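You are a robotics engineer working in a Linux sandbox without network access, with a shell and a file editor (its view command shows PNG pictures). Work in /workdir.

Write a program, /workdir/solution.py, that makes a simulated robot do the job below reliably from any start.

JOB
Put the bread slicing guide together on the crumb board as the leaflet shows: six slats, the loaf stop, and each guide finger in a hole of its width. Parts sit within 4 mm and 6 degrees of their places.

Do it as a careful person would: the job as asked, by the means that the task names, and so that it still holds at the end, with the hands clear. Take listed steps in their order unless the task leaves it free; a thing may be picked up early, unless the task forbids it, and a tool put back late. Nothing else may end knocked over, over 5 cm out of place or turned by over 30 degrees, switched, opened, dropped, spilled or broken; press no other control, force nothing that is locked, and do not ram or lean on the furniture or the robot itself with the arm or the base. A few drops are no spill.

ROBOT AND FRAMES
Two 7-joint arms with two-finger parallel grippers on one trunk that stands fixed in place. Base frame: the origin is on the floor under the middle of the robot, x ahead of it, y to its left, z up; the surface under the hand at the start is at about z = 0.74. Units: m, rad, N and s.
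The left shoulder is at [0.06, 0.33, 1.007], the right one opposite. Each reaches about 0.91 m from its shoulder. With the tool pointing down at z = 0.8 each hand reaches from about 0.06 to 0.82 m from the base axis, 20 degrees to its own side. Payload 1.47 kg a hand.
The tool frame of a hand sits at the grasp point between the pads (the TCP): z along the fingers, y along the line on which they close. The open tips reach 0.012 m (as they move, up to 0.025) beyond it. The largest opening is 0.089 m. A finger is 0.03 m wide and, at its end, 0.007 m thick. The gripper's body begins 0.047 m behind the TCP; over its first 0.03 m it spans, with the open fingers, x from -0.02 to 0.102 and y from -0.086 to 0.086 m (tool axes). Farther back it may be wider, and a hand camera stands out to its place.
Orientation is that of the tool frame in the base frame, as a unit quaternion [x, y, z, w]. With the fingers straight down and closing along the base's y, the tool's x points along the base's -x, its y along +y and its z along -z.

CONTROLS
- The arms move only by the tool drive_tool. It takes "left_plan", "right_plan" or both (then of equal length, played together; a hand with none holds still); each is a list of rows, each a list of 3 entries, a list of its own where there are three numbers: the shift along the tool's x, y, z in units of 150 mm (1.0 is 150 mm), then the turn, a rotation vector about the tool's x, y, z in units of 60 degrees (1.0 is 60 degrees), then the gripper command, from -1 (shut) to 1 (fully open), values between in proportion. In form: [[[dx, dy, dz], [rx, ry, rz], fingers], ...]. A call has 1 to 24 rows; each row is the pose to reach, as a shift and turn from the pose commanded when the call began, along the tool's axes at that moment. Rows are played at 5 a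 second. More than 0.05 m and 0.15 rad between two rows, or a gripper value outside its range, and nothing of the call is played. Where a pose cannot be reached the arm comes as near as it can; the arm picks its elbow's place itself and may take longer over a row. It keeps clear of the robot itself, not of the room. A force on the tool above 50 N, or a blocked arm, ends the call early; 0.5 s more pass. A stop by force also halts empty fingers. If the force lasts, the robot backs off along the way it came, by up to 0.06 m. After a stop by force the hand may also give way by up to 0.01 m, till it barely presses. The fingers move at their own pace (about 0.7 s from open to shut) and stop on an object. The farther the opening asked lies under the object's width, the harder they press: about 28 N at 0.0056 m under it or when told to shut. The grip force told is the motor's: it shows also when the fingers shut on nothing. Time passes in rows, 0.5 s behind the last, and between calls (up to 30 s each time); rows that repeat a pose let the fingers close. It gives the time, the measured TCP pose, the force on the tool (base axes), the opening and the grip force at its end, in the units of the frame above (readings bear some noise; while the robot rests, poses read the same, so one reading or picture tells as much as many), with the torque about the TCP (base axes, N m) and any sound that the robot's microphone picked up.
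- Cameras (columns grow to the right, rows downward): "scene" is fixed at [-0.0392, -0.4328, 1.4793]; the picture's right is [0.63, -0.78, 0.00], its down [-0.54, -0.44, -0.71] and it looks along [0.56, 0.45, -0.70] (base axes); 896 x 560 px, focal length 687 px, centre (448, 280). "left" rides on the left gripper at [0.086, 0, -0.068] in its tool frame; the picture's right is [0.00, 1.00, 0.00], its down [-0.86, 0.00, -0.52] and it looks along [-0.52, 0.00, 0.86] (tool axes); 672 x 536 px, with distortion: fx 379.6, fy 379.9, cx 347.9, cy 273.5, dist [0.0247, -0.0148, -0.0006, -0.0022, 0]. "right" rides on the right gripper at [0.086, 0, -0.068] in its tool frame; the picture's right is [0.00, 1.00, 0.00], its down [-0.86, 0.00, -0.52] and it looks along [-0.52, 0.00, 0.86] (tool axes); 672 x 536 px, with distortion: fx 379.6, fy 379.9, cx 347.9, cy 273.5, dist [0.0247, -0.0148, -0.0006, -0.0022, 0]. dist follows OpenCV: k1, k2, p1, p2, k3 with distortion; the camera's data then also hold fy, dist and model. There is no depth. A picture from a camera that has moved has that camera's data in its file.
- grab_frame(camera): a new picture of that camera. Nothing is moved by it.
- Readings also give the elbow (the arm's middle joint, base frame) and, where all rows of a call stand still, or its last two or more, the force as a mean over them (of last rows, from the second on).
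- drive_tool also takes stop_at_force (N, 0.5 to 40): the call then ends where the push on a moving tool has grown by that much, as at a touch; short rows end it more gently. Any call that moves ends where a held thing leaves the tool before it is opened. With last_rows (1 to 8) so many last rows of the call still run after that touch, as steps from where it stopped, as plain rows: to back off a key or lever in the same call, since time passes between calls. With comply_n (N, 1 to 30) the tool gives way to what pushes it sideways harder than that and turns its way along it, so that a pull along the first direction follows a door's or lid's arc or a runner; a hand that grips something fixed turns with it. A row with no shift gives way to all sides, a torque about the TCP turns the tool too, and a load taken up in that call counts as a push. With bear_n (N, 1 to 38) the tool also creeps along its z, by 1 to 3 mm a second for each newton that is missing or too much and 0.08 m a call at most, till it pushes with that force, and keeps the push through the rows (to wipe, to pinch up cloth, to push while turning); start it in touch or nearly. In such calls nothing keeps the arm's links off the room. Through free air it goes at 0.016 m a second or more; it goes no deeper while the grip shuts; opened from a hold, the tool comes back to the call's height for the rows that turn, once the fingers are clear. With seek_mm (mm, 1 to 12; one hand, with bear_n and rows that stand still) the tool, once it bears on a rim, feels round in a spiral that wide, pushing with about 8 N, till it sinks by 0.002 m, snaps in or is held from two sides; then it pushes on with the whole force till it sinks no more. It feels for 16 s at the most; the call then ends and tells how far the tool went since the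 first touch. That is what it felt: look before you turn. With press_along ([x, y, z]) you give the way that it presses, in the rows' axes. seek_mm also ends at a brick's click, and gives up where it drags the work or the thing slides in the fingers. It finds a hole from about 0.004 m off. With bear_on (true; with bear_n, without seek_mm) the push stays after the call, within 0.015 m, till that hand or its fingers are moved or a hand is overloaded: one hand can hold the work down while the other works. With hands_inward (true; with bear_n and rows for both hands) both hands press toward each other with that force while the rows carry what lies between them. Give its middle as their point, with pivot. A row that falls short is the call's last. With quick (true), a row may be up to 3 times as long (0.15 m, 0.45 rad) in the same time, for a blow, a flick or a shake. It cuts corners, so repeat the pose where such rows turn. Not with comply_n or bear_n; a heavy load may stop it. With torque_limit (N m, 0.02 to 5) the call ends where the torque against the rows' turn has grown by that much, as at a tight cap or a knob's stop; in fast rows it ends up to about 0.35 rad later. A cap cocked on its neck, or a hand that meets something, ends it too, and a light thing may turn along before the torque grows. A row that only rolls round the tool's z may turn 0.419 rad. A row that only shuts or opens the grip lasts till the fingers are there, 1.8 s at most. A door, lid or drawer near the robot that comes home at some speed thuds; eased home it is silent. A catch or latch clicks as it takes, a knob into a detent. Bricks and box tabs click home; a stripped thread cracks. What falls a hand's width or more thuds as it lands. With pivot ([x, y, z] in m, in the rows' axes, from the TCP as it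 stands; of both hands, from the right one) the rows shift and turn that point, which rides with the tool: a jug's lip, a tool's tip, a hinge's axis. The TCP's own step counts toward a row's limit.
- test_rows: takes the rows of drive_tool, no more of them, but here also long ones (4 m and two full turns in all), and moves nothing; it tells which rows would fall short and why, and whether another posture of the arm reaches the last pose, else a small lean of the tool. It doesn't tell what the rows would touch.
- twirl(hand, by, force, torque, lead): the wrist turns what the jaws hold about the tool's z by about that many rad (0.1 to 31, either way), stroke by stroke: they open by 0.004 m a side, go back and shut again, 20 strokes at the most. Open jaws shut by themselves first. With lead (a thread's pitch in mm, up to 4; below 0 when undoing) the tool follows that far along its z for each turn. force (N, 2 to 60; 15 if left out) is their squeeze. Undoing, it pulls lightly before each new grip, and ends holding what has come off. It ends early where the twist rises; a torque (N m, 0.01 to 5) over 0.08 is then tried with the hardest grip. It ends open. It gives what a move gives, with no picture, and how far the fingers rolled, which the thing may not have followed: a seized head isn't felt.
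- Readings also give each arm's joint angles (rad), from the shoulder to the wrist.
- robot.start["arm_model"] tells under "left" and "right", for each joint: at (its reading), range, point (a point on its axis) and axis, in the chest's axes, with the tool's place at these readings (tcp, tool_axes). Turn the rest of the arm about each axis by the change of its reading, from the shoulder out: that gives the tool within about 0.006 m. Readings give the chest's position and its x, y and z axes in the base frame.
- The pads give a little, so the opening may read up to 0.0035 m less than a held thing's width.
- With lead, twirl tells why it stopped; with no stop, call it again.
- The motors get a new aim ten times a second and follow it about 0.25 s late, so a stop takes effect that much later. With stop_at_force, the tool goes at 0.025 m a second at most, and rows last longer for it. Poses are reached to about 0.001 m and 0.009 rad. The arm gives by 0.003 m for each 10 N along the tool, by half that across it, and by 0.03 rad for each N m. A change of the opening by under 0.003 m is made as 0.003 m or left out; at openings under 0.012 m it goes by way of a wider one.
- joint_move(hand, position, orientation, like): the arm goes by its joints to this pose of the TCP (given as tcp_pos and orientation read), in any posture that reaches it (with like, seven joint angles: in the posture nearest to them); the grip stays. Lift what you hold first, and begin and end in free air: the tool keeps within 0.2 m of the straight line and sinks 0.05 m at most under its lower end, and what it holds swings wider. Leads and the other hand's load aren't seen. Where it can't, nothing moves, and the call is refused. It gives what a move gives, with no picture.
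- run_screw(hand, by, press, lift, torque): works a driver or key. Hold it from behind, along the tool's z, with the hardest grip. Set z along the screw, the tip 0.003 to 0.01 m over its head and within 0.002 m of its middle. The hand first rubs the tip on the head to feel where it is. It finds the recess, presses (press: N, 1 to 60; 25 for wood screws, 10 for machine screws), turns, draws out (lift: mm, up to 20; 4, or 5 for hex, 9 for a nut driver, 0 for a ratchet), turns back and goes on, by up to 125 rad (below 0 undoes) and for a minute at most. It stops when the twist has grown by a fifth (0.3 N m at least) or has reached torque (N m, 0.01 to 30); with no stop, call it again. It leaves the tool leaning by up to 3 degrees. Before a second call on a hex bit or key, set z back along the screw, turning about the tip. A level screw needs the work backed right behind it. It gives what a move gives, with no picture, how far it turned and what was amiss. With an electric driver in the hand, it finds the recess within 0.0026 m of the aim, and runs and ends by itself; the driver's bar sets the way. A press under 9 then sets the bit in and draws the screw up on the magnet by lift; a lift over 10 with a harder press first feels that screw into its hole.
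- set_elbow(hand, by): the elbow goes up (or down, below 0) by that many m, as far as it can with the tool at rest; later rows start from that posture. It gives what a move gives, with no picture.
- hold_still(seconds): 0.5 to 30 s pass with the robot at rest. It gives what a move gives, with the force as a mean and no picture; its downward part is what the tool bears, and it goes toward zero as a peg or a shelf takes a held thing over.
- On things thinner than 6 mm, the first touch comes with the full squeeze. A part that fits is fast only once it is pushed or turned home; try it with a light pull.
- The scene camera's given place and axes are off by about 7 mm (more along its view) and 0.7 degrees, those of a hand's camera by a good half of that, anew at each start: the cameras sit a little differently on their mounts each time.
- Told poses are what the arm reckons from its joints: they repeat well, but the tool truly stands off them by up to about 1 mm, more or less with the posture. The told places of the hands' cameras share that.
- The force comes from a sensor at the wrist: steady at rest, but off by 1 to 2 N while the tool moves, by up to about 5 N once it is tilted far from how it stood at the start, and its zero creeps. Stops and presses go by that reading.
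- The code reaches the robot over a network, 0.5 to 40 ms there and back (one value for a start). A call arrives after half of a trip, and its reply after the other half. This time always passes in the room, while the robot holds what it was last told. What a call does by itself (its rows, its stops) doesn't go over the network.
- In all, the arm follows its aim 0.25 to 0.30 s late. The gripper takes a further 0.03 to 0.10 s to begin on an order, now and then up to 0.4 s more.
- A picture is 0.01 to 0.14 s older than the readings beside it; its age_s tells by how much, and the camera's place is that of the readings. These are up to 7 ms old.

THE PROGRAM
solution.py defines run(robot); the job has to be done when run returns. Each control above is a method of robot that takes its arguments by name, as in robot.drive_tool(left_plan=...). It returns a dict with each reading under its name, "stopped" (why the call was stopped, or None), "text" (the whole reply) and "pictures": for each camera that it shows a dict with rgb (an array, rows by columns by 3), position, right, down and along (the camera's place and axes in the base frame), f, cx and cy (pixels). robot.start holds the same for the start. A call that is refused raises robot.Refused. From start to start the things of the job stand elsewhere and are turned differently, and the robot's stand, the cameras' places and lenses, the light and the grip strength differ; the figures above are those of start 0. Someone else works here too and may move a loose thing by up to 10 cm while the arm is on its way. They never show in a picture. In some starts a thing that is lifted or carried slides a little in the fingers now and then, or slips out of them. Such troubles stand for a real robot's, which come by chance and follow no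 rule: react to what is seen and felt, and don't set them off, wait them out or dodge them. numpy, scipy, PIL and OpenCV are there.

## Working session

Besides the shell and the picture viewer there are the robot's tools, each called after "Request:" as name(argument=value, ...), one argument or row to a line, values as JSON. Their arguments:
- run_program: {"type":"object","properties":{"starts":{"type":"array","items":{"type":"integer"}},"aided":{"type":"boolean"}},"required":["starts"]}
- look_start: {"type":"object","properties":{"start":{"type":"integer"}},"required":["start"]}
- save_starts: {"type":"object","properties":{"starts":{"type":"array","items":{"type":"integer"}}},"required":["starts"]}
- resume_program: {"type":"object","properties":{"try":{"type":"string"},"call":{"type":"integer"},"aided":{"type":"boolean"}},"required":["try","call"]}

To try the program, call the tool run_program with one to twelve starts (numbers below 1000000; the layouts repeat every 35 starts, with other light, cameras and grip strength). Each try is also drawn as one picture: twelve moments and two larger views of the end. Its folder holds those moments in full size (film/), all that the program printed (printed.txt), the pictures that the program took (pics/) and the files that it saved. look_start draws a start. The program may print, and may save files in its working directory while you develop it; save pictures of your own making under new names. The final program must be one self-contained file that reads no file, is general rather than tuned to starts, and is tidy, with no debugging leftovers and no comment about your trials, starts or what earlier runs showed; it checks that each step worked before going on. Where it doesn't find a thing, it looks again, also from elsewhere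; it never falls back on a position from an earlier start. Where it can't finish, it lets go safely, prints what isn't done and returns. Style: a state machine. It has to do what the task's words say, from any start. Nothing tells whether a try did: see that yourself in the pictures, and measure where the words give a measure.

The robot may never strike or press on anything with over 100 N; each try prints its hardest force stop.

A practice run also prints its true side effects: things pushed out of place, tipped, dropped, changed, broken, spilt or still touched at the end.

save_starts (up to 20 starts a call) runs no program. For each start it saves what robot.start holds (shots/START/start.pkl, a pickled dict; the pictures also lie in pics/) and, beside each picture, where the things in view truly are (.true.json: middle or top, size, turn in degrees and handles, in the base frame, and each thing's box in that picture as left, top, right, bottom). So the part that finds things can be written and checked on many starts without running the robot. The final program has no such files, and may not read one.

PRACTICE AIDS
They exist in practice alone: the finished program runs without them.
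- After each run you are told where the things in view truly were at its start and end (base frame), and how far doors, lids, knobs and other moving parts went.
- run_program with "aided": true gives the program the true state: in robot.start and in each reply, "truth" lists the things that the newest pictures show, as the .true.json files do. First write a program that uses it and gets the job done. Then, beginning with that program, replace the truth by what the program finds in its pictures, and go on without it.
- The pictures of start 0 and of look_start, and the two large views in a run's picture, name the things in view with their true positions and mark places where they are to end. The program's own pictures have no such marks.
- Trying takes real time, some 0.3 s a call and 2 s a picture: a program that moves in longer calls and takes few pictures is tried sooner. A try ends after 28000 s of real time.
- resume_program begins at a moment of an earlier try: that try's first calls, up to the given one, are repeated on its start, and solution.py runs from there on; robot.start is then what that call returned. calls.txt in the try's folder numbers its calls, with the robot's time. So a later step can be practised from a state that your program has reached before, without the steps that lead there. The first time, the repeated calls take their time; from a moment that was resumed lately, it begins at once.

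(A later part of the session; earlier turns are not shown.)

Request:
run_program(
  starts=[0,1],
  aided=true,
)

```text
start 0: the program ran to its end; ended at 871 s after 625 calls; force stops 0; side effects: none; picture: runs/008_start0/film.png
truly, at the start (base frame, m): crumb board middle [0.409, -0.019, 0.756], turned -4.0 degrees; board slat middle [0.317, 0.205, 0.746], turned 33.0 degrees; board slat middle [0.422, -0.262, 0.746], turned 132.0 degrees; board slat middle [0.419, 0.29, 0.746], turned -4.0 degrees; board slat middle [0.734, -0.168, 0.746], turned 158.0 degrees; board slat middle [0.467, 0.173, 0.746], turned 78.0 degrees; board slat middle [0.301, -0.211, 0.746], turned -9.0 degrees; loaf stop middle [0.639, 0.064, 0.78], turned -11.0 degrees; narrow guide finger middle [0.589, -0.232, 0.798], turned -89.0 degrees; narrow guide finger middle [0.532, -0.173, 0.798], turned -89.0 degrees; medium guide finger middle [0.588, -0.172, 0.798], turned -89.0 degrees; medium guide finger middle [0.591, -0.292, 0.798], turned -89.0 degrees; wide guide finger middle [0.535, -0.293, 0.798], turned -89.0 degrees; wide guide finger middle [0.533, -0.233, 0.798], turned -89.0 degrees; narrow guide finger middle [0.484, 0.278, 0.798], turned -92.0 degrees; narrow guide finger middle [0.54, 0.277, 0.798], turned -92.0 degrees
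truly, at the end (base frame, m): crumb board middle [0.409, -0.019, 0.756], turned -4.0 degrees; board slat middle [0.438, -0.021, 0.766], turned 176.0 degrees; board slat middle [0.477, -0.024, 0.766], turned 176.0 degrees; board slat middle [0.399, -0.018, 0.766], turned 176.0 degrees; board slat middle [0.516, -0.027, 0.766], turned 176.0 degrees; board slat middle [0.36, -0.015, 0.766], turned 176.0 degrees; board slat middle [0.322, -0.012, 0.766], turned 176.0 degrees; narrow guide finger middle [0.318, -0.092, 0.802], turned 176.0 degrees; narrow guide finger middle [0.302, -0.09, 0.802], turned 176.0 degrees; medium guide finger middle [0.359, -0.095, 0.802], turned 176.0 degrees; medium guide finger middle [0.337, -0.093, 0.802], turned -4.0 degrees; wide guide finger middle [0.427, 0.06, 0.802], turned 176.0 degrees; wide guide finger middle [0.398, 0.063, 0.802], turned 176.0 degrees; medium guide finger middle [0.371, 0.065, 0.802], turned 176.0 degrees; wide guide finger middle [0.385, -0.097, 0.802], turned -4.0 degrees; wide guide finger middle [0.415, -0.099, 0.802], turned 176.0 degrees
calibrate: the pictures of the board do not agree
The slicing guide is put together.

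start 1: the program ran to its end; ended at 538 s after 394 calls; force stops 0; side effects: guide stop is still touched; picture: runs/008_start1/film.png
truly, at the start (base frame, m): crumb board middle [0.645, 0.173, 0.756], turned -86.0 degrees; board slat middle [0.477, 0.178, 0.746], turned 38.0 degrees; board slat middle [0.568, -0.105, 0.746], turned -4.0 degrees; board slat middle [0.458, 0.4, 0.746], turned 170.0 degrees; board slat middle [0.478, 0.026, 0.746], turned 146.0 degrees; board slat middle [0.543, 0.404, 0.746], turned 9.0 degrees; board slat middle [0.554, -0.219, 0.746], turned -91.0 degrees; loaf stop middle [0.803, 0.082, 0.78], turned 11.0 degrees; narrow guide finger middle [0.755, -0.131, 0.798], turned -95.0 degrees; narrow guide finger middle [0.704, -0.067, 0.798], turned -95.0 degrees; medium guide finger middle [0.76, -0.072, 0.798], turned -95.0 degrees; medium guide finger middle [0.75, -0.191, 0.798], turned -95.0 degrees; wide guide finger middle [0.694, -0.186, 0.798], turned -95.0 degrees; wide guide finger middle [0.699, -0.126, 0.798], turned -95.0 degrees; narrow guide finger middle [0.633, 0.421, 0.798], turned -78.0 degrees; narrow guide finger middle [0.687, 0.432, 0.798], turned -78.0 degrees
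truly, at the end (base frame, m): crumb board middle [0.644, 0.173, 0.756], turned -86.0 degrees; board slat middle [0.647, 0.144, 0.766], turned 94.0 degrees; board slat middle [0.641, 0.222, 0.766], turned 94.0 degrees; board slat middle [0.644, 0.183, 0.766], turned -86.0 degrees; board slat middle [0.638, 0.26, 0.766], turned -86.0 degrees; board slat middle [0.65, 0.105, 0.766], turned 94.0 degrees; board slat middle [0.652, 0.066, 0.766], turned -86.0 degrees; loaf stop middle [0.472, 0.443, 1.016], turned 105.0 degrees; narrow guide finger middle [0.755, -0.131, 0.798], turned -95.0 degrees; narrow guide finger middle [0.704, -0.067, 0.798], turned -95.0 degrees; medium guide finger middle [0.76, -0.072, 0.798], turned -95.0 degrees; medium guide finger middle [0.75, -0.191, 0.798], turned -95.0 degrees; wide guide finger middle [0.694, -0.186, 0.798], turned -95.0 degrees; wide guide finger middle [0.699, -0.126, 0.798], turned -95.0 degrees; narrow guide finger middle [0.633, 0.421, 0.798], turned -78.0 degrees; narrow guide finger middle [0.687, 0.432, 0.798], turned -78.0 degrees
carry: the loaf stop cannot be made out in the hand
locate: not found: narrow guide finger, medium guide finger, wide guide finger
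carry: the loaf stop cannot be made out in the hand
locate: not found: medium guide finger
locate: not found: narrow guide finger, medium guide finger, wide guide finger
locate: not found: narrow guide finger, medium guide finger
locate: not found: narrow guide finger, medium guide finger, wide guide finger
carry: the loaf stop cannot be made out in the hand
locate: not found: medium guide finger
Not done: loaf stop (step 3), narrow guide finger (step 4), narrow guide finger (step 4), medium guide finger (step 4), medium guide finger (step 4), wide guide finger (step 4), wide guide finger (step 4), narrow guide finger (step 5), narrow guide finger (step 5), medium guide finger (step 5), medium guide finger (step 5), wide guide finger (step 5), wide guide finger (step 5)
```

```bash
cd /workdir && ls && wc -l src/*.py && cat build.sh && cat src/p1_geom.py src/p2_models.py
```

```text
ba.py
bak
build.sh
cal0.pkl
cals.pkl
col.py
cols.npy
explib.py
g.py
leaflets.pkl
lf.py
mont.py
off.py
pics
runs
shots
solution.py
src
start0
survey.py
t1.py
t10.py
t2.py
t3.py
t4.py
t5.py
t6.py
t7.py
t8.py
t9.py
tri.py
vis0.py
   64 src/dev.py
   35 src/exp_survey.py
  150 src/p1_geom.py
  228 src/p2_models.py
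  279 src/p3_vision.py
  144 src/p4_scene.py
  308 src/p5_plan.py
  129 src/p6_hand.py
  255 src/p7_job.py
 1592 total
#!/bin/bash
# build.sh [final | extra dev file]
cd /workdir
if [ "$1" = final ]; then cat src/p[0-9]*.py > solution.py; else cat src/p[0-9]*.py src/dev.py $1 > solution.py; fi
python -c "import ast;ast.parse(open('solution.py').read())" && wc -l solution.py
"""Puts the bread slicing guide together: slats, loaf stop, then the two rows of guide fingers.

The hand cameras find the things and are calibrated on the board. A planner chooses hand and grasp
for each part, and a state machine (class Job) fetches, seats and checks one part after the other.
Lengths are in m, angles in rad, and poses are 4 x 4 matrices in the base frame unless named otherwise.
"""
import functools
import itertools
from collections import namedtuple

import cv2
import numpy as np
from scipy.optimize import linear_sum_assignment
from scipy.spatial.transform import Rotation


# ---------------------------------------------------------------- geometry

UP = np.array([0.0, 0.0, 1.0])


def pose(shift=(0, 0, 0), turn=(0, 0, 0)):
    """Pose, or stack of poses, from a shift and a rotation vector."""
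    shift, turn = np.broadcast_arrays(np.asarray(shift, float), np.asarray(turn, float))
    result = np.zeros(shift.shape[:-1] + (4, 4))
    rotations = Rotation.from_rotvec(turn.reshape(-1, 3).copy()).as_matrix()
    result[..., :3, :3] = rotations.reshape(shift.shape + (3,))
    result[..., :3, 3] = shift
    result[..., 3, 3] = 1
    return result


def frame(x_axis, y_axis, z_axis, origin):
    columns = np.stack(np.broadcast_arrays(x_axis, y_axis, z_axis, origin), -1)
    result = np.zeros(columns.shape[:-2] + (4, 4))
    result[..., :3, :] = columns
    result[..., 3, 3] = 1
    return result


def invert(poses):
    result = np.zeros_like(poses)
    result[..., :3, :3] = np.swapaxes(poses[..., :3, :3], -1, -2)
    result[..., :3, 3:] = -result[..., :3, :3] @ poses[..., :3, 3:]
    result[..., 3, 3] = 1
    return result


def carry(place, points):
    return points @ place[:3, :3].T + place[:3, 3]


def shifted(poses, shift):
    result = poses.copy()
    result[..., :3, 3] += shift
    return result


def turn_of(poses):
    return Rotation.from_matrix(poses[..., :3, :3]).as_rotvec()


def difference(first, second):
    """Distance and angle between two poses."""
    step = invert(first) @ second
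    return length(step[..., :3, 3]), length(turn_of(step))


def length(vectors):
    return np.linalg.norm(vectors, axis=-1)


def unit(vectors):
    return vectors / np.maximum(length(vectors)[..., None], 1e-12)


def dot(first, second):
    return (first * second).sum(-1)


def wrap(angle):
    return (angle + np.pi) % (2 * np.pi) - np.pi


class Boxes(namedtuple("Boxes", "poses halves colours")):
    """A set of boxes: their poses, half sizes and colour classes."""

    @staticmethod
    def join(sets):
        return Boxes(*(np.concatenate(field) for field in zip(*sets)))

    @staticmethod
    def spanning(spans, colour):
        """Boxes along the axes, each given as (x0, x1, y0, y1, z0, z1)."""
        spans = np.reshape(spans, (-1, 3, 2))
        return Boxes(pose(spans.mean(2)), np.ptp(spans, axis=2) / 2, np.full(len(spans), colour))

    def at(self, place):
        return self._replace(poses=place @ self.poses)

    def grown(self, margin):
        return self._replace(halves=self.halves + margin)

    def entries(self, origin, targets):
        """Where the rays to the targets enter each box: 1 is at the target, infinity is a miss."""
        inverse = invert(self.poses)
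        start = (inverse[:, :3, :3] @ origin + inverse[:, :3, 3])[:, None]
        way = (targets - origin) @ self.poses[:, :3, :3]
        way[np.abs(way) < 1e-9] = 1e-9
        middle, half = -start / way, self.halves[:, None] / np.abs(way)
        enter, leave = (middle - half).max(2), (middle + half).min(2)
        return np.where((enter < leave) & (leave > 0), enter, np.inf).T

    def gaps(self, poses, halves, enough=0.03):
        """Least gap from these boxes to others, whose poses may be stacked in any shape."""
        shape = poses.shape[:-2]
        halves = np.broadcast_to(halves, shape + (3,)).reshape(-1, 3)
        poses = poses.reshape(-1, 4, 4)
        least = np.full(len(poses), enough)
        radii = length(halves)
        for inverse, own in zip(invert(self.poses), self.halves):
            centres = carry(inverse, poses[:, :3, 3])
            near = np.flatnonzero(length(np.maximum(np.abs(centres) - own, 0)) - radii < least)
            if len(near):
                gap = separation(own, centres[near], inverse[:3, :3] @ poses[near, :3, :3], halves[near])
                least[near] = np.minimum(least[near], gap)
        return least.reshape(shape)

    def clearance(self, body, places):
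        """Least gap from these boxes to a body of boxes, for each of its places."""
        return self.gaps(places[..., None, :, :] @ body.poses, body.halves).min(-1)

    def lowest(self, places):
        """Height of the lowest corner, for each of the places."""
        poses = places[..., None, :, :] @ self.poses
        return (poses[..., 2, 3] - dot(np.abs(poses[..., 2, :3]), self.halves)).min(-1)


def separation(own, centres, rotations, halves):
    """Widest gap along the separating axes between a box at the origin and each of some others."""
    sizes = np.abs(rotations)
    first = np.abs(centres) - own - (sizes @ halves[..., None])[..., 0]
    second = np.abs((centres[:, None] @ rotations)[:, 0]) - own @ sizes - halves
    a, b = [1, 2, 0], [2, 0, 1]
    apart = np.abs(centres[:, b, None] * rotations[:, a] - centres[:, a, None] * rotations[:, b])
    taken = (own[a, None] * sizes[:, b] + own[b, None] * sizes[:, a]
             + halves[:, None, a] * sizes[:, :, b] + halves[:, None, b] * sizes[:, :, a])
    sine = np.sqrt(np.maximum(1 - rotations ** 2, 0))
    crossed = np.where(sine > 0.05, (apart - taken) / np.maximum(sine, 0.05), -1)
    return np.maximum(np.maximum(first, second).max(1), crossed.max((1, 2)))


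# ---------------------------------------------------------------- the things

TABLE_Z = 0.74
UNSEEN, BLUE, BROWN, WOOD, PALE, BLACK = range(6)


class Kind:
    """Shape and colour of a sort of thing, in a frame at its middle.

    Its outline is a box, with the edges of its two z faces chamfered.
    """

    def __init__(self, name, size, colour, chamfer=0.0, spans=None):
        self.name, self.colour = name, colour
        self.half = np.array(size) / 2
        signs = np.array(list(itertools.product((-1, 1), repeat=3)))
        self.corners = np.vstack([signs * (self.half - [chamfer, chamfer, 0]),
                                  signs * (self.half - [0, 0, chamfer])])
        self.core = np.array(list(itertools.product(*(
            np.linspace(-half, half, min(int(half / 0.008), 8) + 3)[1:-1] for half in self.half))))
        self.boxes = Boxes.spanning(spans or np.stack([-self.half, self.half], 1), colour)
        turns = pose(turn=np.pi * np.vstack([np.zeros(3), np.eye(3)]))
        square = size[0] == size[1]
        self.symmetries = np.vstack([turns, turns @ pose(turn=UP * np.pi / 2)]) if square else turns

    def resting(self, axis=2):
        """Its pose over a spot of the table when that one of its axes is upright, and its half sizes then."""
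        rotation = np.roll(np.eye(3), 2 - axis, 0)
        half = rotation @ self.half
        return frame(*rotation.T, UP * half[2]), half

    def levelled(self, place):
        """The pose at which it rests on the table, if this one is close to it; else the pose as it is."""
        axis = np.abs(place[2, :3]).argmax()
        tilt = np.cross(place[:3, axis] * np.sign(place[2, axis]), UP)
        rise = TABLE_Z + self.half[axis] - place[2, 3]
        if length(tilt) > 0.04 or abs(rise) > 0.003:
            return place
        return frame(*(pose(turn=tilt) @ place)[:3, :3].T, place[:3, 3] + UP * rise)


SLAT = Kind("slat", (0.024, 0.135, 0.012), BROWN, 0.002)
STOP = Kind("loaf stop", (0.012, 0.135, 0.080), BROWN, 0.002)
NARROW = Kind("narrow guide finger", (0.012, 0.012, 0.105), WOOD, 0.0015)
MEDIUM = Kind("medium guide finger", (0.018, 0.012, 0.105), WOOD, 0.0015)
WIDE = Kind("wide guide finger", (0.026, 0.012, 0.105), WOOD, 0.0015)
FINGERS = (NARROW, MEDIUM, WIDE)
RACK = Kind("rack", (0.176, 0.092, 0.028), PALE)
BOARD = Kind("crumb board", (0.280, 0.184, 0.032), WOOD, spans=[
    (-0.14, 0.14, 0.060, 0.092, -0.016, 0.016), (-0.14, 0.14, -0.092, -0.060, -0.016, 0.016),
    (-0.14, -0.13, -0.06, 0.06, -0.016, 0.004), (0.13, 0.14, -0.06, 0.06, -0.016, 0.004),
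    (-0.13, 0.13, -0.06, 0.06, -0.016, -0.008)])
LEAFLET = Kind("leaflet", (0.020, 0.420, 0.300), PALE)
LEAFLET_FOOT = Kind("leaflet's foot", (0.200, 0.420, 0.006), PALE)
LEAFLET_ON_FOOT = pose((-0.1, 0, 0), (0, np.radians(28), 0)) @ pose((0.01, 0, 0.15))
PARTS = {SLAT: 6, STOP: 1, NARROW: 4, MEDIUM: 4, WIDE: 4}

# The board's seats, in its own frame; the loaf stop is at its -x end.
PLAY = 0.0004
STOP_X, STOP_FLOOR = -0.119, -0.008
NOTCH_XS, NOTCH_FLOOR, RAIL_Y = (-0.088, -0.049, -0.010, 0.029, 0.068, 0.107), 0.004, 0.060
HOLES = ((-0.101, NARROW), (-0.085, NARROW), (-0.066, MEDIUM), (-0.044, MEDIUM), (-0.018, WIDE), (0.012, WIDE))
HOLE_Y, HOLE_FLOOR = 0.080, -0.006
RACK_HOLES, RACK_FLOOR = list(itertools.product((-0.06, 0.0, 0.06), (-0.028, 0.028))), -0.008


class Thing:
    """Something on the table. A part also knows the seat that it sits in, if any."""

    def __init__(self, kind, place, seat=None):
        self.kind, self.pose, self.seat = kind, place, seat
        self.failures = 0

    @property
    def boxes(self):
        return self.kind.boxes.at(self.pose)

    @property
    def position(self):
        return self.pose[:3, 3]


class Seat:
    """A place for a part: in the board (with its step of the leaflet), in a rack or on the table.

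    The part stands there with the given axis upright, on a floor that lies some depth under the holder's top.
    """

    def __init__(self, holder, kind, floor, step=None, axis=2):
        self.holder, self.kind, self.floor, self.step, self.axis = holder, kind, floor, step, axis
        self.local = floor @ kind.resting(axis)[0]
        self.depth = holder.kind.half[2] - floor[2, 3]

    @property
    def pose(self):
        return self.holder.pose @ self.local


def board_seats(board):
    seats = [Seat(board, SLAT, pose((x, 0, NOTCH_FLOOR)), step=2) for x in NOTCH_XS]
    seats.append(Seat(board, STOP, pose((STOP_X, 0, STOP_FLOOR)), step=3))
    for step, side in ((4, 1), (5, -1)):
        seats += [Seat(board, kind, pose((x, side * HOLE_Y, HOLE_FLOOR)), step) for x, kind in HOLES]
    return seats


def board_edges():
    """Points on the edges of the rails' top faces, with the direction that leads off the face."""
    end, side = BOARD.half[:2]
    lines = [((-end, side), (end, side)), ((end, side), (end, RAIL_Y)), ((-end, RAIL_Y), (-end, side))]
    for x, kind in HOLES:
        dx, dy = kind.half[:2] + PLAY
        ring = [(x - dx, HOLE_Y - dy), (x + dx, HOLE_Y - dy), (x + dx, HOLE_Y + dy), (x - dx, HOLE_Y + dy)]
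        lines += zip(ring, ring[1:] + ring[:1])
    for x, kind in [(STOP_X, STOP)] + [(x, SLAT) for x in NOTCH_XS]:
        dx, dy = kind.half[:2] + PLAY
        notch = [(x + dx, RAIL_Y), (x + dx, dy), (x - dx, dy), (x - dx, RAIL_Y)]
        lines += zip(notch, notch[1:])
    lines = np.concatenate([np.array(lines), np.full((len(lines), 2, 1), BOARD.half[2])], 2)
    points, ways = along_lines(lines[:, 0], lines[:, 1], 0.004)
    outward = np.cross(UP, ways)
    mirror = np.array([1, -1, 1])
    return tuple(np.vstack([half, half * mirror]) for half in (points, ways, outward))


def along_lines(starts, ends, spacing):
    """Evenly spread points inside some line segments, and the direction of the line at each."""
    counts = np.maximum((length(ends - starts) / spacing).astype(int), 1)
    line = np.repeat(np.arange(len(counts)), counts)
    share = np.concatenate([np.arange(1, count + 1) / (count + 1) for count in counts])
    return starts[line] + share[:, None] * (ends - starts)[line], unit(ends - starts)[line]


BOARD_EDGES = board_edges()
TABLE = Thing(Kind("table", (3.0, 3.0, 0.1), BLUE), pose(UP * (TABLE_Z - 0.05)))
NO_BOXES = Boxes(np.zeros((0, 4, 4)), np.zeros((0, 3)), np.zeros(0, int))


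# ---------------------------------------------------------------- the robot's body

MAX_OPENING = 0.089
PAD_HALF_WIDTH, PAD_LENGTH = 0.015, 0.039
CAMERA_PITCH = np.radians(31.12)
UPPER_ARM, FOREARM = np.hypot(0.293, 0.0525), np.hypot(0.3425, 0.0775)
UPPER_ARM_BEND, FOREARM_BEND = np.arctan2(0.0525, 0.293), np.arctan2(0.0775, 0.3425)
WRIST_OFFSET, WRIST_TO_TCP = 0.076, 0.247
MAX_STRETCH, MAX_ROLL = 0.645, 2.95
FOREARM_HALF = np.array([0.05, 0.08, 0.11])
FINGERS_DOWN = pose(turn=(0, np.pi, 0))
PALM = Boxes.spanning([(-0.022, 0.031, -0.051, 0.051, -0.075, -0.047),
                       (-0.034, 0.037, -0.051, 0.051, -0.150, -0.075),
                       (-0.056, -0.030, -0.022, 0.022, -0.119, -0.077),
                       (0.037, 0.085, -0.006, 0.006, -0.122, -0.083),
                       (-0.043, 0.043, -0.043, 0.043, -0.290, -0.150)], BLACK)
CAMERA_HOUSING = Boxes(pose([(0.093, 0, -0.080)], (0, -CAMERA_PITCH, 0)), np.full((1, 3), 0.0135), np.array([BLACK]))


def tip_of(opening):
    """How far the fingertips stand out beyond the TCP; they swing on links."""
    return np.sqrt(0.055 ** 2 - (opening / 2 - 0.009) ** 2) - 0.030


def jaw_boxes(opening):
    """Pads (the first two boxes), finger backs and links, in the tool frame."""
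    inner, tip = opening / 2, tip_of(opening)
    swing = np.arcsin((inner - 0.009) / 0.055)
    pivot, joint = np.array([0, 0.035, -0.091]), np.array([0, inner + 0.009, tip - 0.046])
    knee = pivot + 0.051 * np.array([0, np.sin(swing + 0.40), np.cos(swing + 0.40)])
    sets = [Boxes.spanning([(-0.0155, 0.0155, inner, inner + 0.007, tip - PAD_LENGTH, tip)], BLACK),
            Boxes.spanning([(-0.008, 0.008, inner, inner + 0.013, tip - 0.045, tip - 0.009)], BLACK)]
    for start, end, half_width in ((joint, np.array([0, 0.02, -0.076]), 0.014), (joint, knee, 0.012), (knee, pivot, 0.007)):
        way = unit(end - start)
        place = frame([1, 0, 0], np.cross(way, [1, 0, 0]), way, (start + end) / 2)
        half = np.array([[half_width, 0.007, length(end - start) / 2 + 0.005]])
        sets.append(Boxes(place[None], half, np.array([BLACK])))
    return Boxes.join([boxes.at(side) for boxes in sets for side in (np.eye(4), pose(turn=UP * np.pi))])


def hand_boxes(opening):
    """The whole hand, in the tool frame, with some room round all that lies behind the fingers."""
    jaws = jaw_boxes(opening)
    return Boxes.join([jaws.grown(np.repeat([0, 0.001], [4, 6])[:, None]), PALM.grown(0.003), CAMERA_HOUSING.grown(0.003)])


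def tool_pose(position, heading, lean=0.0):
    """Tool pose with the camera toward the heading, and the fingers leaning that way from straight down."""
    return pose(position, UP * (heading + np.pi)) @ FINGERS_DOWN @ pose(turn=np.multiply.outer(lean, (0, 1, 0)))


class Posture:
    """The arm with its elbow up, at a stack of tool poses."""

    def __init__(self, shoulder, tools):
        axis = tools[..., :3, 2]
        flange = tools[..., :3, 3] - WRIST_TO_TCP * axis
        forearm = unit(flange - shoulder)
        for _ in range(6):
            offset = unit(forearm - dot(forearm, axis)[..., None] * axis)
            self.wrist = flange - WRIST_OFFSET * offset
            span = self.wrist - shoulder
            self.stretch = length(span)
            ahead = unit(span * [1, 1, 0])
            rise = np.arcsin(span[..., 2] / self.stretch)
            upper = rise + corner_angle(UPPER_ARM, self.stretch, FOREARM)
            lower = rise - corner_angle(FOREARM, self.stretch, UPPER_ARM) - FOREARM_BEND
            forearm = np.cos(lower)[..., None] * ahead + np.sin(lower)[..., None] * UP
        hinge = unit(np.cross(forearm, axis))
        self.forearm = frame(np.cross(hinge, forearm), hinge, forearm, self.wrist - 0.06 * forearm)
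        self.heading = np.arctan2(ahead[..., 1], ahead[..., 0])
        self.lean = np.pi / 2 - upper - UPPER_ARM_BEND
        self.fold = upper + UPPER_ARM_BEND - lower
        self.bend = np.arccos(np.clip(dot(forearm, axis), -1, 1))
        self.roll = np.arctan2(dot(offset, tools[..., :3, 1]), dot(offset, tools[..., :3, 0]))

    def reachable(self, slack=0.0):
        """Whether the arm gets there, with a slack from 0 to 1 left to the limits of its joints."""
        return ((self.stretch < MAX_STRETCH - 0.004 * slack) & (self.stretch > 0.2)
                & (np.abs(self.roll) < MAX_ROLL - 0.15 * slack) & (self.bend > 0.2 + 0.1 * slack) & (self.bend < 2.2))

    def joints(self, side):
        """Joint angles of the left (side 1) or right (side -1) arm."""
        return [float(angle) for angle in (-side * self.heading, self.lean, 0, self.fold, 0, self.bend, side * self.roll)]


def corner_angle(first, second, opposite):
    return np.arccos(np.clip((first ** 2 + second ** 2 - opposite ** 2) / (2 * first * second), -1, 1))
```

```bash
cd /workdir && cat src/p3_vision.py
```

```text
# ---------------------------------------------------------------- pictures

TABLE_TINT = np.array([-0.20, 0.17])
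Fit = namedtuple("Fit", "pose support count")
FLAT = np.array([0.01, 0.01, 0.0004, 0.002, 0.002, 0.1])
FREE = np.array([0.01, 0.01, 0.01, 0.1, 0.1, 0.1])


def told_camera(picture):
    place = frame(picture["right"], picture["down"], picture["along"], picture["position"])
    return pose(place[:3, 3], turn_of(place))


def sample(image, pixels, interpolation=cv2.INTER_LINEAR):
    pixels = pixels.astype(np.float32)
    return cv2.remap(image, pixels[..., 0], pixels[..., 1], interpolation)


class Shot:
    """A picture of a hand camera, with a colour class for each pixel. Boxes on the tool hide a part of it."""

    def __init__(self, hand, picture, hidden):
        self.hand, self.hidden = hand, hidden
        self.told = told_camera(picture)
        self.tool = self.told @ invert(hand.told_mount)
        self.focal = np.array([picture["f"], picture.get("fy", picture["f"])])
        self.centre = np.array([picture["cx"], picture["cy"]]) - 0.5
        self.distortion = picture.get("dist", np.zeros(5))
        self.image = np.asarray(picture["rgb"], np.float32)
        self.classify()

    @property
    def camera(self):
        return self.told @ self.hand.mount_error

    def pixels(self, points):
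        """Pixels of points given in the camera's frame."""
        flat = points[..., :2] / np.maximum(points[..., 2:], 1e-3)
        x, y = np.moveaxis(np.clip(flat, -3, 3), -1, 0)
        k1, k2, p1, p2, k3 = self.distortion
        square = np.minimum(x * x + y * y, 1.6)
        radial = 1 + square * (k1 + square * (k2 + square * k3))
        bent = np.stack([x * radial + 2 * p1 * x * y + p2 * (square + 2 * x * x),
                         y * radial + 2 * p2 * x * y + p1 * (square + 2 * y * y)], -1)
        return bent * self.focal + self.centre

    def project(self, points):
        return self.pixels(carry(invert(self.camera), points))

    def classes_at(self, points):
        return sample(self.classes, self.project(points), cv2.INTER_NEAREST)

    def outline_mask(self, boxes):
        mask = np.zeros(self.image.shape[:2], np.uint8)
        signs = np.array(list(itertools.product((-1, 1), repeat=3)))
        for place, half in zip(boxes.poses, boxes.halves):
            corners = np.round(self.project(carry(place, signs * half))).astype(np.int32)
            cv2.fillConvexPoly(mask, cv2.convexHull(corners), 1)
        return mask

    def classify(self):
        """Colour classes, judged against the table's blue so that the camera's cast drops out."""
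        self.mask = self.outline_mask(self.hidden.at(self.tool))
        smooth = cv2.GaussianBlur(self.image, (0, 0), 1.0) + 4
        tint = np.log(smooth[..., ::2] / smooth[..., 1:2])
        light = smooth[..., 1]
        usable = ((self.mask == 0) & (light > 50))[::4, ::4]
        tints, lights = tint[::4, ::4][usable], light[::4, ::4][usable]
        if self.hand.table_tint is None:
            self.hand.table_tint = tints[np.argsort(tints[:, 1] - tints[:, 0])[int(0.9 * len(tints))]]
        table = length(tints - self.hand.table_tint) < 0.08
        if table.mean() > 0.1:
            self.hand.table_tint, self.hand.table_light = np.median(tints[table], 0), np.median(lights[table])
        red, blue = np.moveaxis(tint - self.hand.table_tint + TABLE_TINT, -1, 0)
        light = light / self.hand.table_light
        classes = np.where(light > 0.6, PALE, BLACK).astype(np.uint8)
        classes[blue < -0.15] = WOOD
        classes[(red > 0.025) & (red + 0.75 * blue > -0.005) & (light < 1.35)] = BROWN
        classes[(blue - red > 0.2) & (smooth[..., 2] < 250)] = BLUE
        classes[self.mask > 0] = UNSEEN
        self.classes = classes

    def agreement(self, kind, place, blockers):
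        """Share of the points in a thing that show its colour, of those in plain view; 1 if too few are."""
        points = carry(place, kind.core)
        classes = self.classes_at(points[None])[0]
        clear = ~np.isin(classes, (UNSEEN, BLACK)) & (blockers.grown(0.002).entries(self.camera[:3, 3], points) > 1).all(1)
        return np.mean(classes[clear] == kind.colour) if clear.mean() > 0.25 else 1.0

    def find_edges(self, kind, place, blockers, reach):
        """Looks for a thing's edges within reach (pixels) of where its pose puts them.

        Gives the points looked for (own frame), the pixels found, the edges' normals and which were found.
        """
        eye = self.camera[:3, 3]
        points, ways, outward = edge_points(kind, carry(invert(place), eye))
        pixels = self.project(carry(place, points))
        tangents = unit(self.project(carry(place, points + 0.001 * ways)) - pixels)
        normals = tangents[:, ::-1] * [-1, 1]
        normals *= np.sign(dot(self.project(carry(place, points + 0.001 * outward)) - pixels, normals))[:, None]
        border = reach + 4
        clear = ((pixels > border) & (pixels < np.array(self.image.shape[1::-1]) - border)).all(1)
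        for step in (-3, 0, 3):
            clear &= sample(self.mask, (pixels + step * normals)[None], cv2.INTER_NEAREST)[0] == 0
        if len(blockers.poses):
            entries = blockers.grown(0.0005).entries(eye, carry(place, points + 0.001 * outward))
            clear &= entries.min(1) > 0.995
            if kind not in (BOARD, RACK):
                behind = entries.argmin(1)
                clear &= np.isinf(entries.min(1)) | (blockers.colours[behind] != kind.colour)
        points, pixels, normals, tangents = points[clear], pixels[clear], normals[clear], tangents[clear]
        if not len(points):
            return points, pixels, normals, np.zeros(0, bool)
        offsets, found = self.strongest_steps(kind, pixels, normals, tangents, reach)
        return points, pixels + offsets[:, None] * normals, normals, found

    def strongest_steps(self, kind, pixels, normals, tangents, reach):
        """Along each normal, the offset of the best step out of the thing's colour."""
        steps = np.arange(-reach - 2.5, reach + 2.6, 0.5)
        line = pixels[:, None] + steps[:, None] * normals[:, None]
        profile = sum(sample(self.image, line + side * tangents[:, None]) for side in (-1, 0, 1)) / 3
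        own = sample(self.classes, line, cv2.INTER_NEAREST) == kind.colour
        change = profile[:, 5:-3] - profile[:, 3:-5]
        inside, outside = own[:, :-8], own[:, 8:]
        if kind in (BOARD, RACK):
            slope, belief = -change[..., :2].mean(2), 0.3 + 0.7 * inside
        else:
            slope, belief = length(change), (0.3 + 0.7 * inside) * (1 - 0.9 * outside)
        strength = slope / np.sqrt(profile[:, 4:-4].mean(2) + 10) * belief
        peaks = (slope[:, 1:-1] >= slope[:, 2:]) & (slope[:, 1:-1] > slope[:, :-2])
        scores = np.minimum(strength[:, 1:-1], 2.5) * peaks * np.exp(-0.5 * (steps[5:-5] / reach) ** 2)
        rows, best = np.arange(len(pixels)), scores.argmax(1)
        before, peak, after = (slope[rows, best + step] for step in range(3))
        fraction = 0.25 * (before - after) / np.minimum(before - 2 * peak + after, -1e-6)
        return steps[5:-5][best] + fraction, scores.max(1) > 0.35


def edge_points(kind, eye):
    """Points, directions and outward directions of the edges by which a thing is measured from this eye."""
    if kind is BOARD:
        return BOARD_EDGES
    if kind is RACK:
        ring = np.array([(1, 1, 1), (1, -1, 1), (-1, -1, 1), (-1, 1, 1)]) * kind.half
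        points, ways = along_lines(ring, np.roll(ring, -1, 0), 0.005)
        return points, ways, np.cross(UP, ways)
    ahead = unit(-eye)
    across = unit(np.cross(ahead, np.eye(3)[np.abs(ahead).argmin()]))
    rays = (kind.corners - eye) @ np.stack([across, np.cross(ahead, across), ahead], 1)
    flat = (rays[:, :2] / np.maximum(rays[:, 2:], 1e-3)).astype(np.float32)
    ring = kind.corners[cv2.convexHull(flat, returnPoints=False)[:, 0]]
    starts, ends = ring, np.roll(ring, -1, 0)
    long = length(ends - starts) > 0.005
    pieces = [along_lines(start[None], end[None], np.clip(length(end - start) / 12, 0.002, 0.01))
              for start, end in zip(starts[long], ends[long])]
    points, ways = (np.vstack(field) for field in zip(*pieces))
    outward = unit(np.cross(ways, points - eye))
    return points, ways, outward * np.sign(dot(outward, points))[:, None]


def adjust(kind, shots, blockers, place_of, camera_of, spread, reaches):
    """Finds the unknowns that lay a thing's edges on those of the pictures.

    place_of(x) and camera_of(x, shot) give the poses for the unknowns x, which are expected within their
    spread of zero. Gives x, the number of edge points in view and the number of those that agree.
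    """
    x = np.zeros(len(spread))
    nudges = np.diag(spread * 1e-3)
    for reach in reaches:
        edges = [shot.find_edges(kind, shot.camera @ invert(camera_of(x, shot)) @ place_of(x),
                                 blockers, reach) for shot in shots]

        def misses(x):
            place = place_of(x)
            return np.concatenate([
                dot(shot.pixels(carry(invert(camera_of(x, shot)) @ place, points)) - pixels, normals)[found]
                for shot, (points, pixels, normals, found) in zip(shots, edges)])

        miss = misses(x)
        slopes = np.stack([misses(x + nudge) - miss for nudge in nudges], 1) * 1e3
        step = np.zeros(len(x))
        for scale in np.maximum(reach * np.array([1, 0.5, 0.3, 0.2, 0.2]), 0.4):
            weights = 0.15 / (scale ** 2 + (miss + slopes @ step) ** 2)
            step = -np.linalg.solve(slopes.T @ (slopes * weights[:, None]) + np.eye(len(x)),
                                    slopes.T @ (weights * miss) + x / spread)
        x = x + step * spread
    return x, sum(len(points) for points, *_ in edges), (np.abs(misses(x)) < 1.2).sum()


def measure(kind, guess, shots, blockers, spread=FLAT, reaches=(8, 5, 3, 2), pivot=None):
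    """A thing's pose near a guess. The spread is along the pivot's axes, or else the base axes at its middle."""
    pivot = pose(guess[:3, 3]) if pivot is None else pivot
    relative = invert(pivot) @ guess

    def place_of(x):
        return pivot @ pose(x[:3], x[3:]) @ relative

    x, in_view, agreeing = adjust(kind, shots, blockers, place_of, lambda x, shot: shot.camera, spread, reaches)
    return Fit(place_of(x), agreeing / max(in_view, 20), agreeing)


def calibration(hands, guess, shots):
    """Fits the board's pose and the mounts of the hand cameras to pictures of the board from all round.

    Gives the board's fit and the error of each mount.
    """
    spread = np.concatenate([FLAT] + [[0.004] * 3 + [0.012] * 3] * len(hands)
                            + [[0.0004] * 3 + [0.0008] * 3] * len(shots))

    def part(x, index):
        return pose(x[6 * index:6 * index + 3], x[6 * index + 3:6 * index + 6])

    def camera_of(x, shot):
        return shot.told @ part(x, 1 + len(hands) + shots.index(shot)) @ part(x, 1 + hands.index(shot.hand))

    x, in_view, agreeing = adjust(BOARD, shots, NO_BOXES, lambda x: guess @ part(x, 0), camera_of,
                                  spread, (14, 10, 6, 4, 2, 2))
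    fit = Fit(guess @ part(x, 0), agreeing / max(in_view, 20), agreeing)
    return fit, [part(x, 1 + index) for index in range(len(hands))]


class Chart:
    """What some pictures show at each cell of a grid over the table."""

    CELL = 0.004
    XS, YS = np.arange(0.16, 1.16, CELL), np.arange(-0.84, 0.84, CELL)

    def __init__(self, shots):
        self.shots = shots
        self.grid = np.stack(np.meshgrid(self.XS, self.YS, TABLE_Z, indexing="ij"), -1)[:, :, 0]
        self.layers = {}
        blue = cv2.morphologyEx(self.bare(0).astype(np.uint8), cv2.MORPH_OPEN, np.ones((12, 12), np.uint8))
        self.table = np.zeros(blue.shape, np.float32)
        if blue.any():
            cv2.fillConvexPoly(self.table, cv2.convexHull(cv2.findNonZero(blue)), 1)

    def count(self, height, *colours):
        """In how many pictures each cell, at this height over the table, shows one of the colours."""
        if height not in self.layers:
            self.layers[height] = np.array([shot.classes_at(self.grid + UP * height) for shot in self.shots])
        return np.isin(self.layers[height], colours).sum(0).astype(np.float32)

    def share(self, height, colours, others):
        own = self.count(height, *colours)
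        return self.table * own / (own + self.count(height, *others) + 0.2)

    def bare(self, height):
        """Cells through which some picture sees the table."""
        return np.minimum(self.count(height, BLUE), 1)

    def outside(self, place, half):
        """Cells that a rectangle leaves free."""
        return (np.abs(carry(invert(place), self.grid)[..., :2]) > half[:2]).any(-1)

    def roomy_spots(self, radius):
        """Evenly spread points of the table that lie at least that far from its edges."""
        inner = cv2.distanceTransform(np.pad(self.table, 1).astype(np.uint8), cv2.DIST_L2, 3)[1:-1, 1:-1]
        return self.grid[::10, ::10][inner[::10, ::10] * self.CELL > radius]

    def scan(self, half, inside, around, yaws, band=0.012):
        """Yields the poses of rectangles on the table, by how well they fit the maps for inside and rim."""
        size = int((length(half[:2]) + 2 * band) / self.CELL) + 1
        dx, dy = np.mgrid[-size:size + 1, -size:size + 1] * self.CELL
        best, best_yaw = np.zeros(inside.shape, np.float32), np.zeros(inside.shape)
        for yaw in yaws:
            out = np.maximum(np.abs(dx * np.cos(yaw) + dy * np.sin(yaw)) - half[0],
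                             np.abs(dy * np.cos(yaw) - dx * np.sin(yaw)) - half[1])
            score = 1
            for image, kernel in ((inside, out < 0), (around, (out > 0.002) & (out < 0.002 + band))):
                score = score * cv2.filter2D(image, -1, (kernel / kernel.sum()).astype(np.float32),
                                             borderType=cv2.BORDER_CONSTANT)
            best_yaw[score > best] = yaw
            best = np.maximum(best, score)
        while best.max() > 0.3:
            cell = np.unravel_index(best.argmax(), best.shape)
            place = pose(self.grid[cell], UP * best_yaw[cell])
            yield place
            best *= self.outside(place, half + 0.012)
```

```bash
cd /workdir && cat src/p4_scene.py
```

```text
# ---------------------------------------------------------------- what stands where

class Setback(Exception):
    """A step did not go as planned."""


ALL_YAWS = np.radians(np.arange(0, 180, 4))
IN_SEAT = np.array([0.0005, 0.0005, 0.0003, 0.003, 0.003, 0.01])


class Scene:
    """All that is known of the things on the table."""

    def __init__(self):
        self.board = Thing(BOARD, np.eye(4))
        self.seats = board_seats(self.board)
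        self.fixtures, self.racks, self.rack_seats, self.parts = [], [], [], []
        self.chart, self.held = None, []

    def boxes(self, *left_out):
        things = [self.board] + self.fixtures + self.racks + self.parts
        return Boxes.join([NO_BOXES] + [thing.boxes for thing in things if thing not in left_out])

    def occupant(self, seat):
        return next((part for part in self.parts if part.seat is seat), None)

    def open_seats(self):
        return [seat for seat in self.seats if self.occupant(seat) is None]

    def empty_holes(self):
        taken = [part.seat.pose[:2, 3] for part in self.parts if part.seat]
        return [hole for hole in self.rack_seats if all(length(hole.pose[:2, 3] - spot) > 0.01 for spot in taken)]

    def spare_parts(self):
        return [part for part in self.parts if part.seat not in self.seats]

    def move(self, thing, place):
        """Takes note of a thing's pose; what sits in it goes along."""
        for part in self.parts:
            if part.seat and part.seat.holder is thing:
                part.pose = place @ invert(thing.pose) @ part.pose
        thing.pose = place

    def update(self, thing, shots, spread=FLAT, extra=NO_BOXES):
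        """Measures a thing again near where it was, and tells whether it is there."""
        fit = measure(thing.kind, thing.kind.levelled(thing.pose), shots, Boxes.join([self.boxes(thing), extra]), spread)
        if fit.support > 0.6:
            self.move(thing, fit.pose)
        return fit.support > 0.6

    def shows(self, part, shots):
        blockers = self.boxes(part)
        return min(shot.agreement(part.kind, part.pose, blockers) for shot in shots) > 0.6

    def board_guesses(self, shots):
        """Rough poses of the board, with either end ahead."""
        chart, (stance, half) = Chart(shots), BOARD.resting()
        top = 2 * half[2]
        for spot in chart.scan(half, chart.share(top, (WOOD, BROWN), (BLUE,)), chart.bare(top), ALL_YAWS):
            return [spot @ stance @ pose(turn=UP * yaw) for yaw in (0, np.pi)]
        raise Setback("the crumb board is not to be seen")

    def find_board(self, shots):
        seated = [(part.kind, part.seat.local) for part in self.parts if part.seat in self.seats]
        fits = []
        for guess in self.board_guesses(shots):
            for reaches in ((12, 8, 5), (5, 3, 2)):
                blockers = Boxes.join([NO_BOXES] + [kind.boxes.at(guess @ local) for kind, local in seated])
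                fit = measure(BOARD, BOARD.levelled(guess), shots, blockers, reaches=reaches)
                guess = fit.pose
            fits.append(fit)
        best = max(fits, key=lambda fit: fit.support)
        if best.support < 0.6:
            raise Setback("the crumb board cannot be made out")
        self.move(self.board, best.pose)

    def find_the_rest(self, shots, held):
        """Finds leaflet, racks and parts anew. Parts in the board are kept unless the pictures deny them."""
        self.chart, self.held = Chart(shots), held
        self.fixtures, self.racks, self.rack_seats = [], [], []
        self.parts = [part for part in self.parts if part.seat in self.seats]
        free = self.chart.outside(self.board.pose, BOARD.half)
        free &= self.find_leaflet(free)
        free &= self.find_racks(shots, free)
        for kind, axis in ((STOP, 2), (SLAT, 2)):
            self.find_resting(kind, axis, shots, free)

    def find_leaflet(self, free):
        chart, half = self.chart, LEAFLET_FOOT.half
        front = half * [0.5, 1, 1]
        solid = chart.table * free * (1 - chart.bare(0)) * np.minimum(chart.count(0, PALE), 1)
        for spot in chart.scan(front, solid, chart.bare(0), np.radians(np.arange(-30, 31, 2)), band=0.02):
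            foot = spot @ pose(half - front)
            self.fixtures = [Thing(LEAFLET_FOOT, foot), Thing(LEAFLET, foot @ LEAFLET_ON_FOOT)]
            return chart.outside(foot @ pose((half[0], 0, 0)), half * [2, 1, 1])
        raise Setback("the leaflet is not to be seen")

    def find_racks(self, shots, free):
        chart, (stance, half) = self.chart, RACK.resting()
        inside = free * chart.share(2 * half[2], (PALE,), (BLUE,))
        for spot in itertools.islice(chart.scan(half, inside, chart.bare(2 * half[2]), ALL_YAWS), 4):
            fit = measure(RACK, spot @ stance, shots, self.boxes())
            if fit.support > 0.5:
                self.add_rack(Thing(RACK, fit.pose), shots)
                free = free & chart.outside(fit.pose, half)
        return free

    def add_rack(self, rack, shots):
        """Takes in a rack, and the fingers that stand in it."""
        self.racks.append(rack)
        holes = [[Seat(rack, kind, pose((x, y, RACK_FLOOR))) for kind in FINGERS] for x, y in RACK_HOLES]
        blockers = self.boxes()
        holes = [seats for seats in holes
                 if min(shot.agreement(NARROW, seats[0].pose, blockers) for shot in shots) > 0.6]
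        for seats in holes:
            others = Boxes.join([blockers] + [NARROW.boxes.at(other[0].pose) for other in holes if other is not seats])
            fits = {seat: measure(seat.kind, seat.pose, shots, others, IN_SEAT, (3, 2)) for seat in seats}
            seat = max(seats, key=lambda seat: fits[seat].support)
            if fits[seat].support > 0.5:
                self.rack_seats.append(seat)
                self.parts.append(Thing(seat.kind, fits[seat].pose, seat))

    def missing(self, kind):
        return PARTS[kind] - sum(part.kind is kind for part in self.parts) - self.held.count(kind)

    def find_resting(self, kind, axis, shots, free):
        """Looks for parts that rest on the table with that axis upright."""
        chart, (stance, half) = self.chart, kind.resting(axis)
        level = round(1.5 * half[2], 3)
        others = [colour for colour in (BLUE, PALE, BROWN, WOOD) if colour != kind.colour]
        inside = free * chart.share(level, (kind.colour,), (BLUE,))
        around = np.minimum(chart.count(level, *others), 1)
        for spot in itertools.islice(chart.scan(half, inside, around, ALL_YAWS), 12):
            if self.missing(kind):
                self.try_part(kind, spot @ stance, shots, FLAT)

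    def try_part(self, kind, guess, shots, spread):
        blockers = self.boxes()
        fit = measure(kind, guess, shots, blockers, spread)
        part = Thing(kind, fit.pose)
        if fit.support > 0.6 and self.shows(part, shots) and blockers.gaps(fit.pose, kind.half) > -0.003:
            self.parts.append(part)
```

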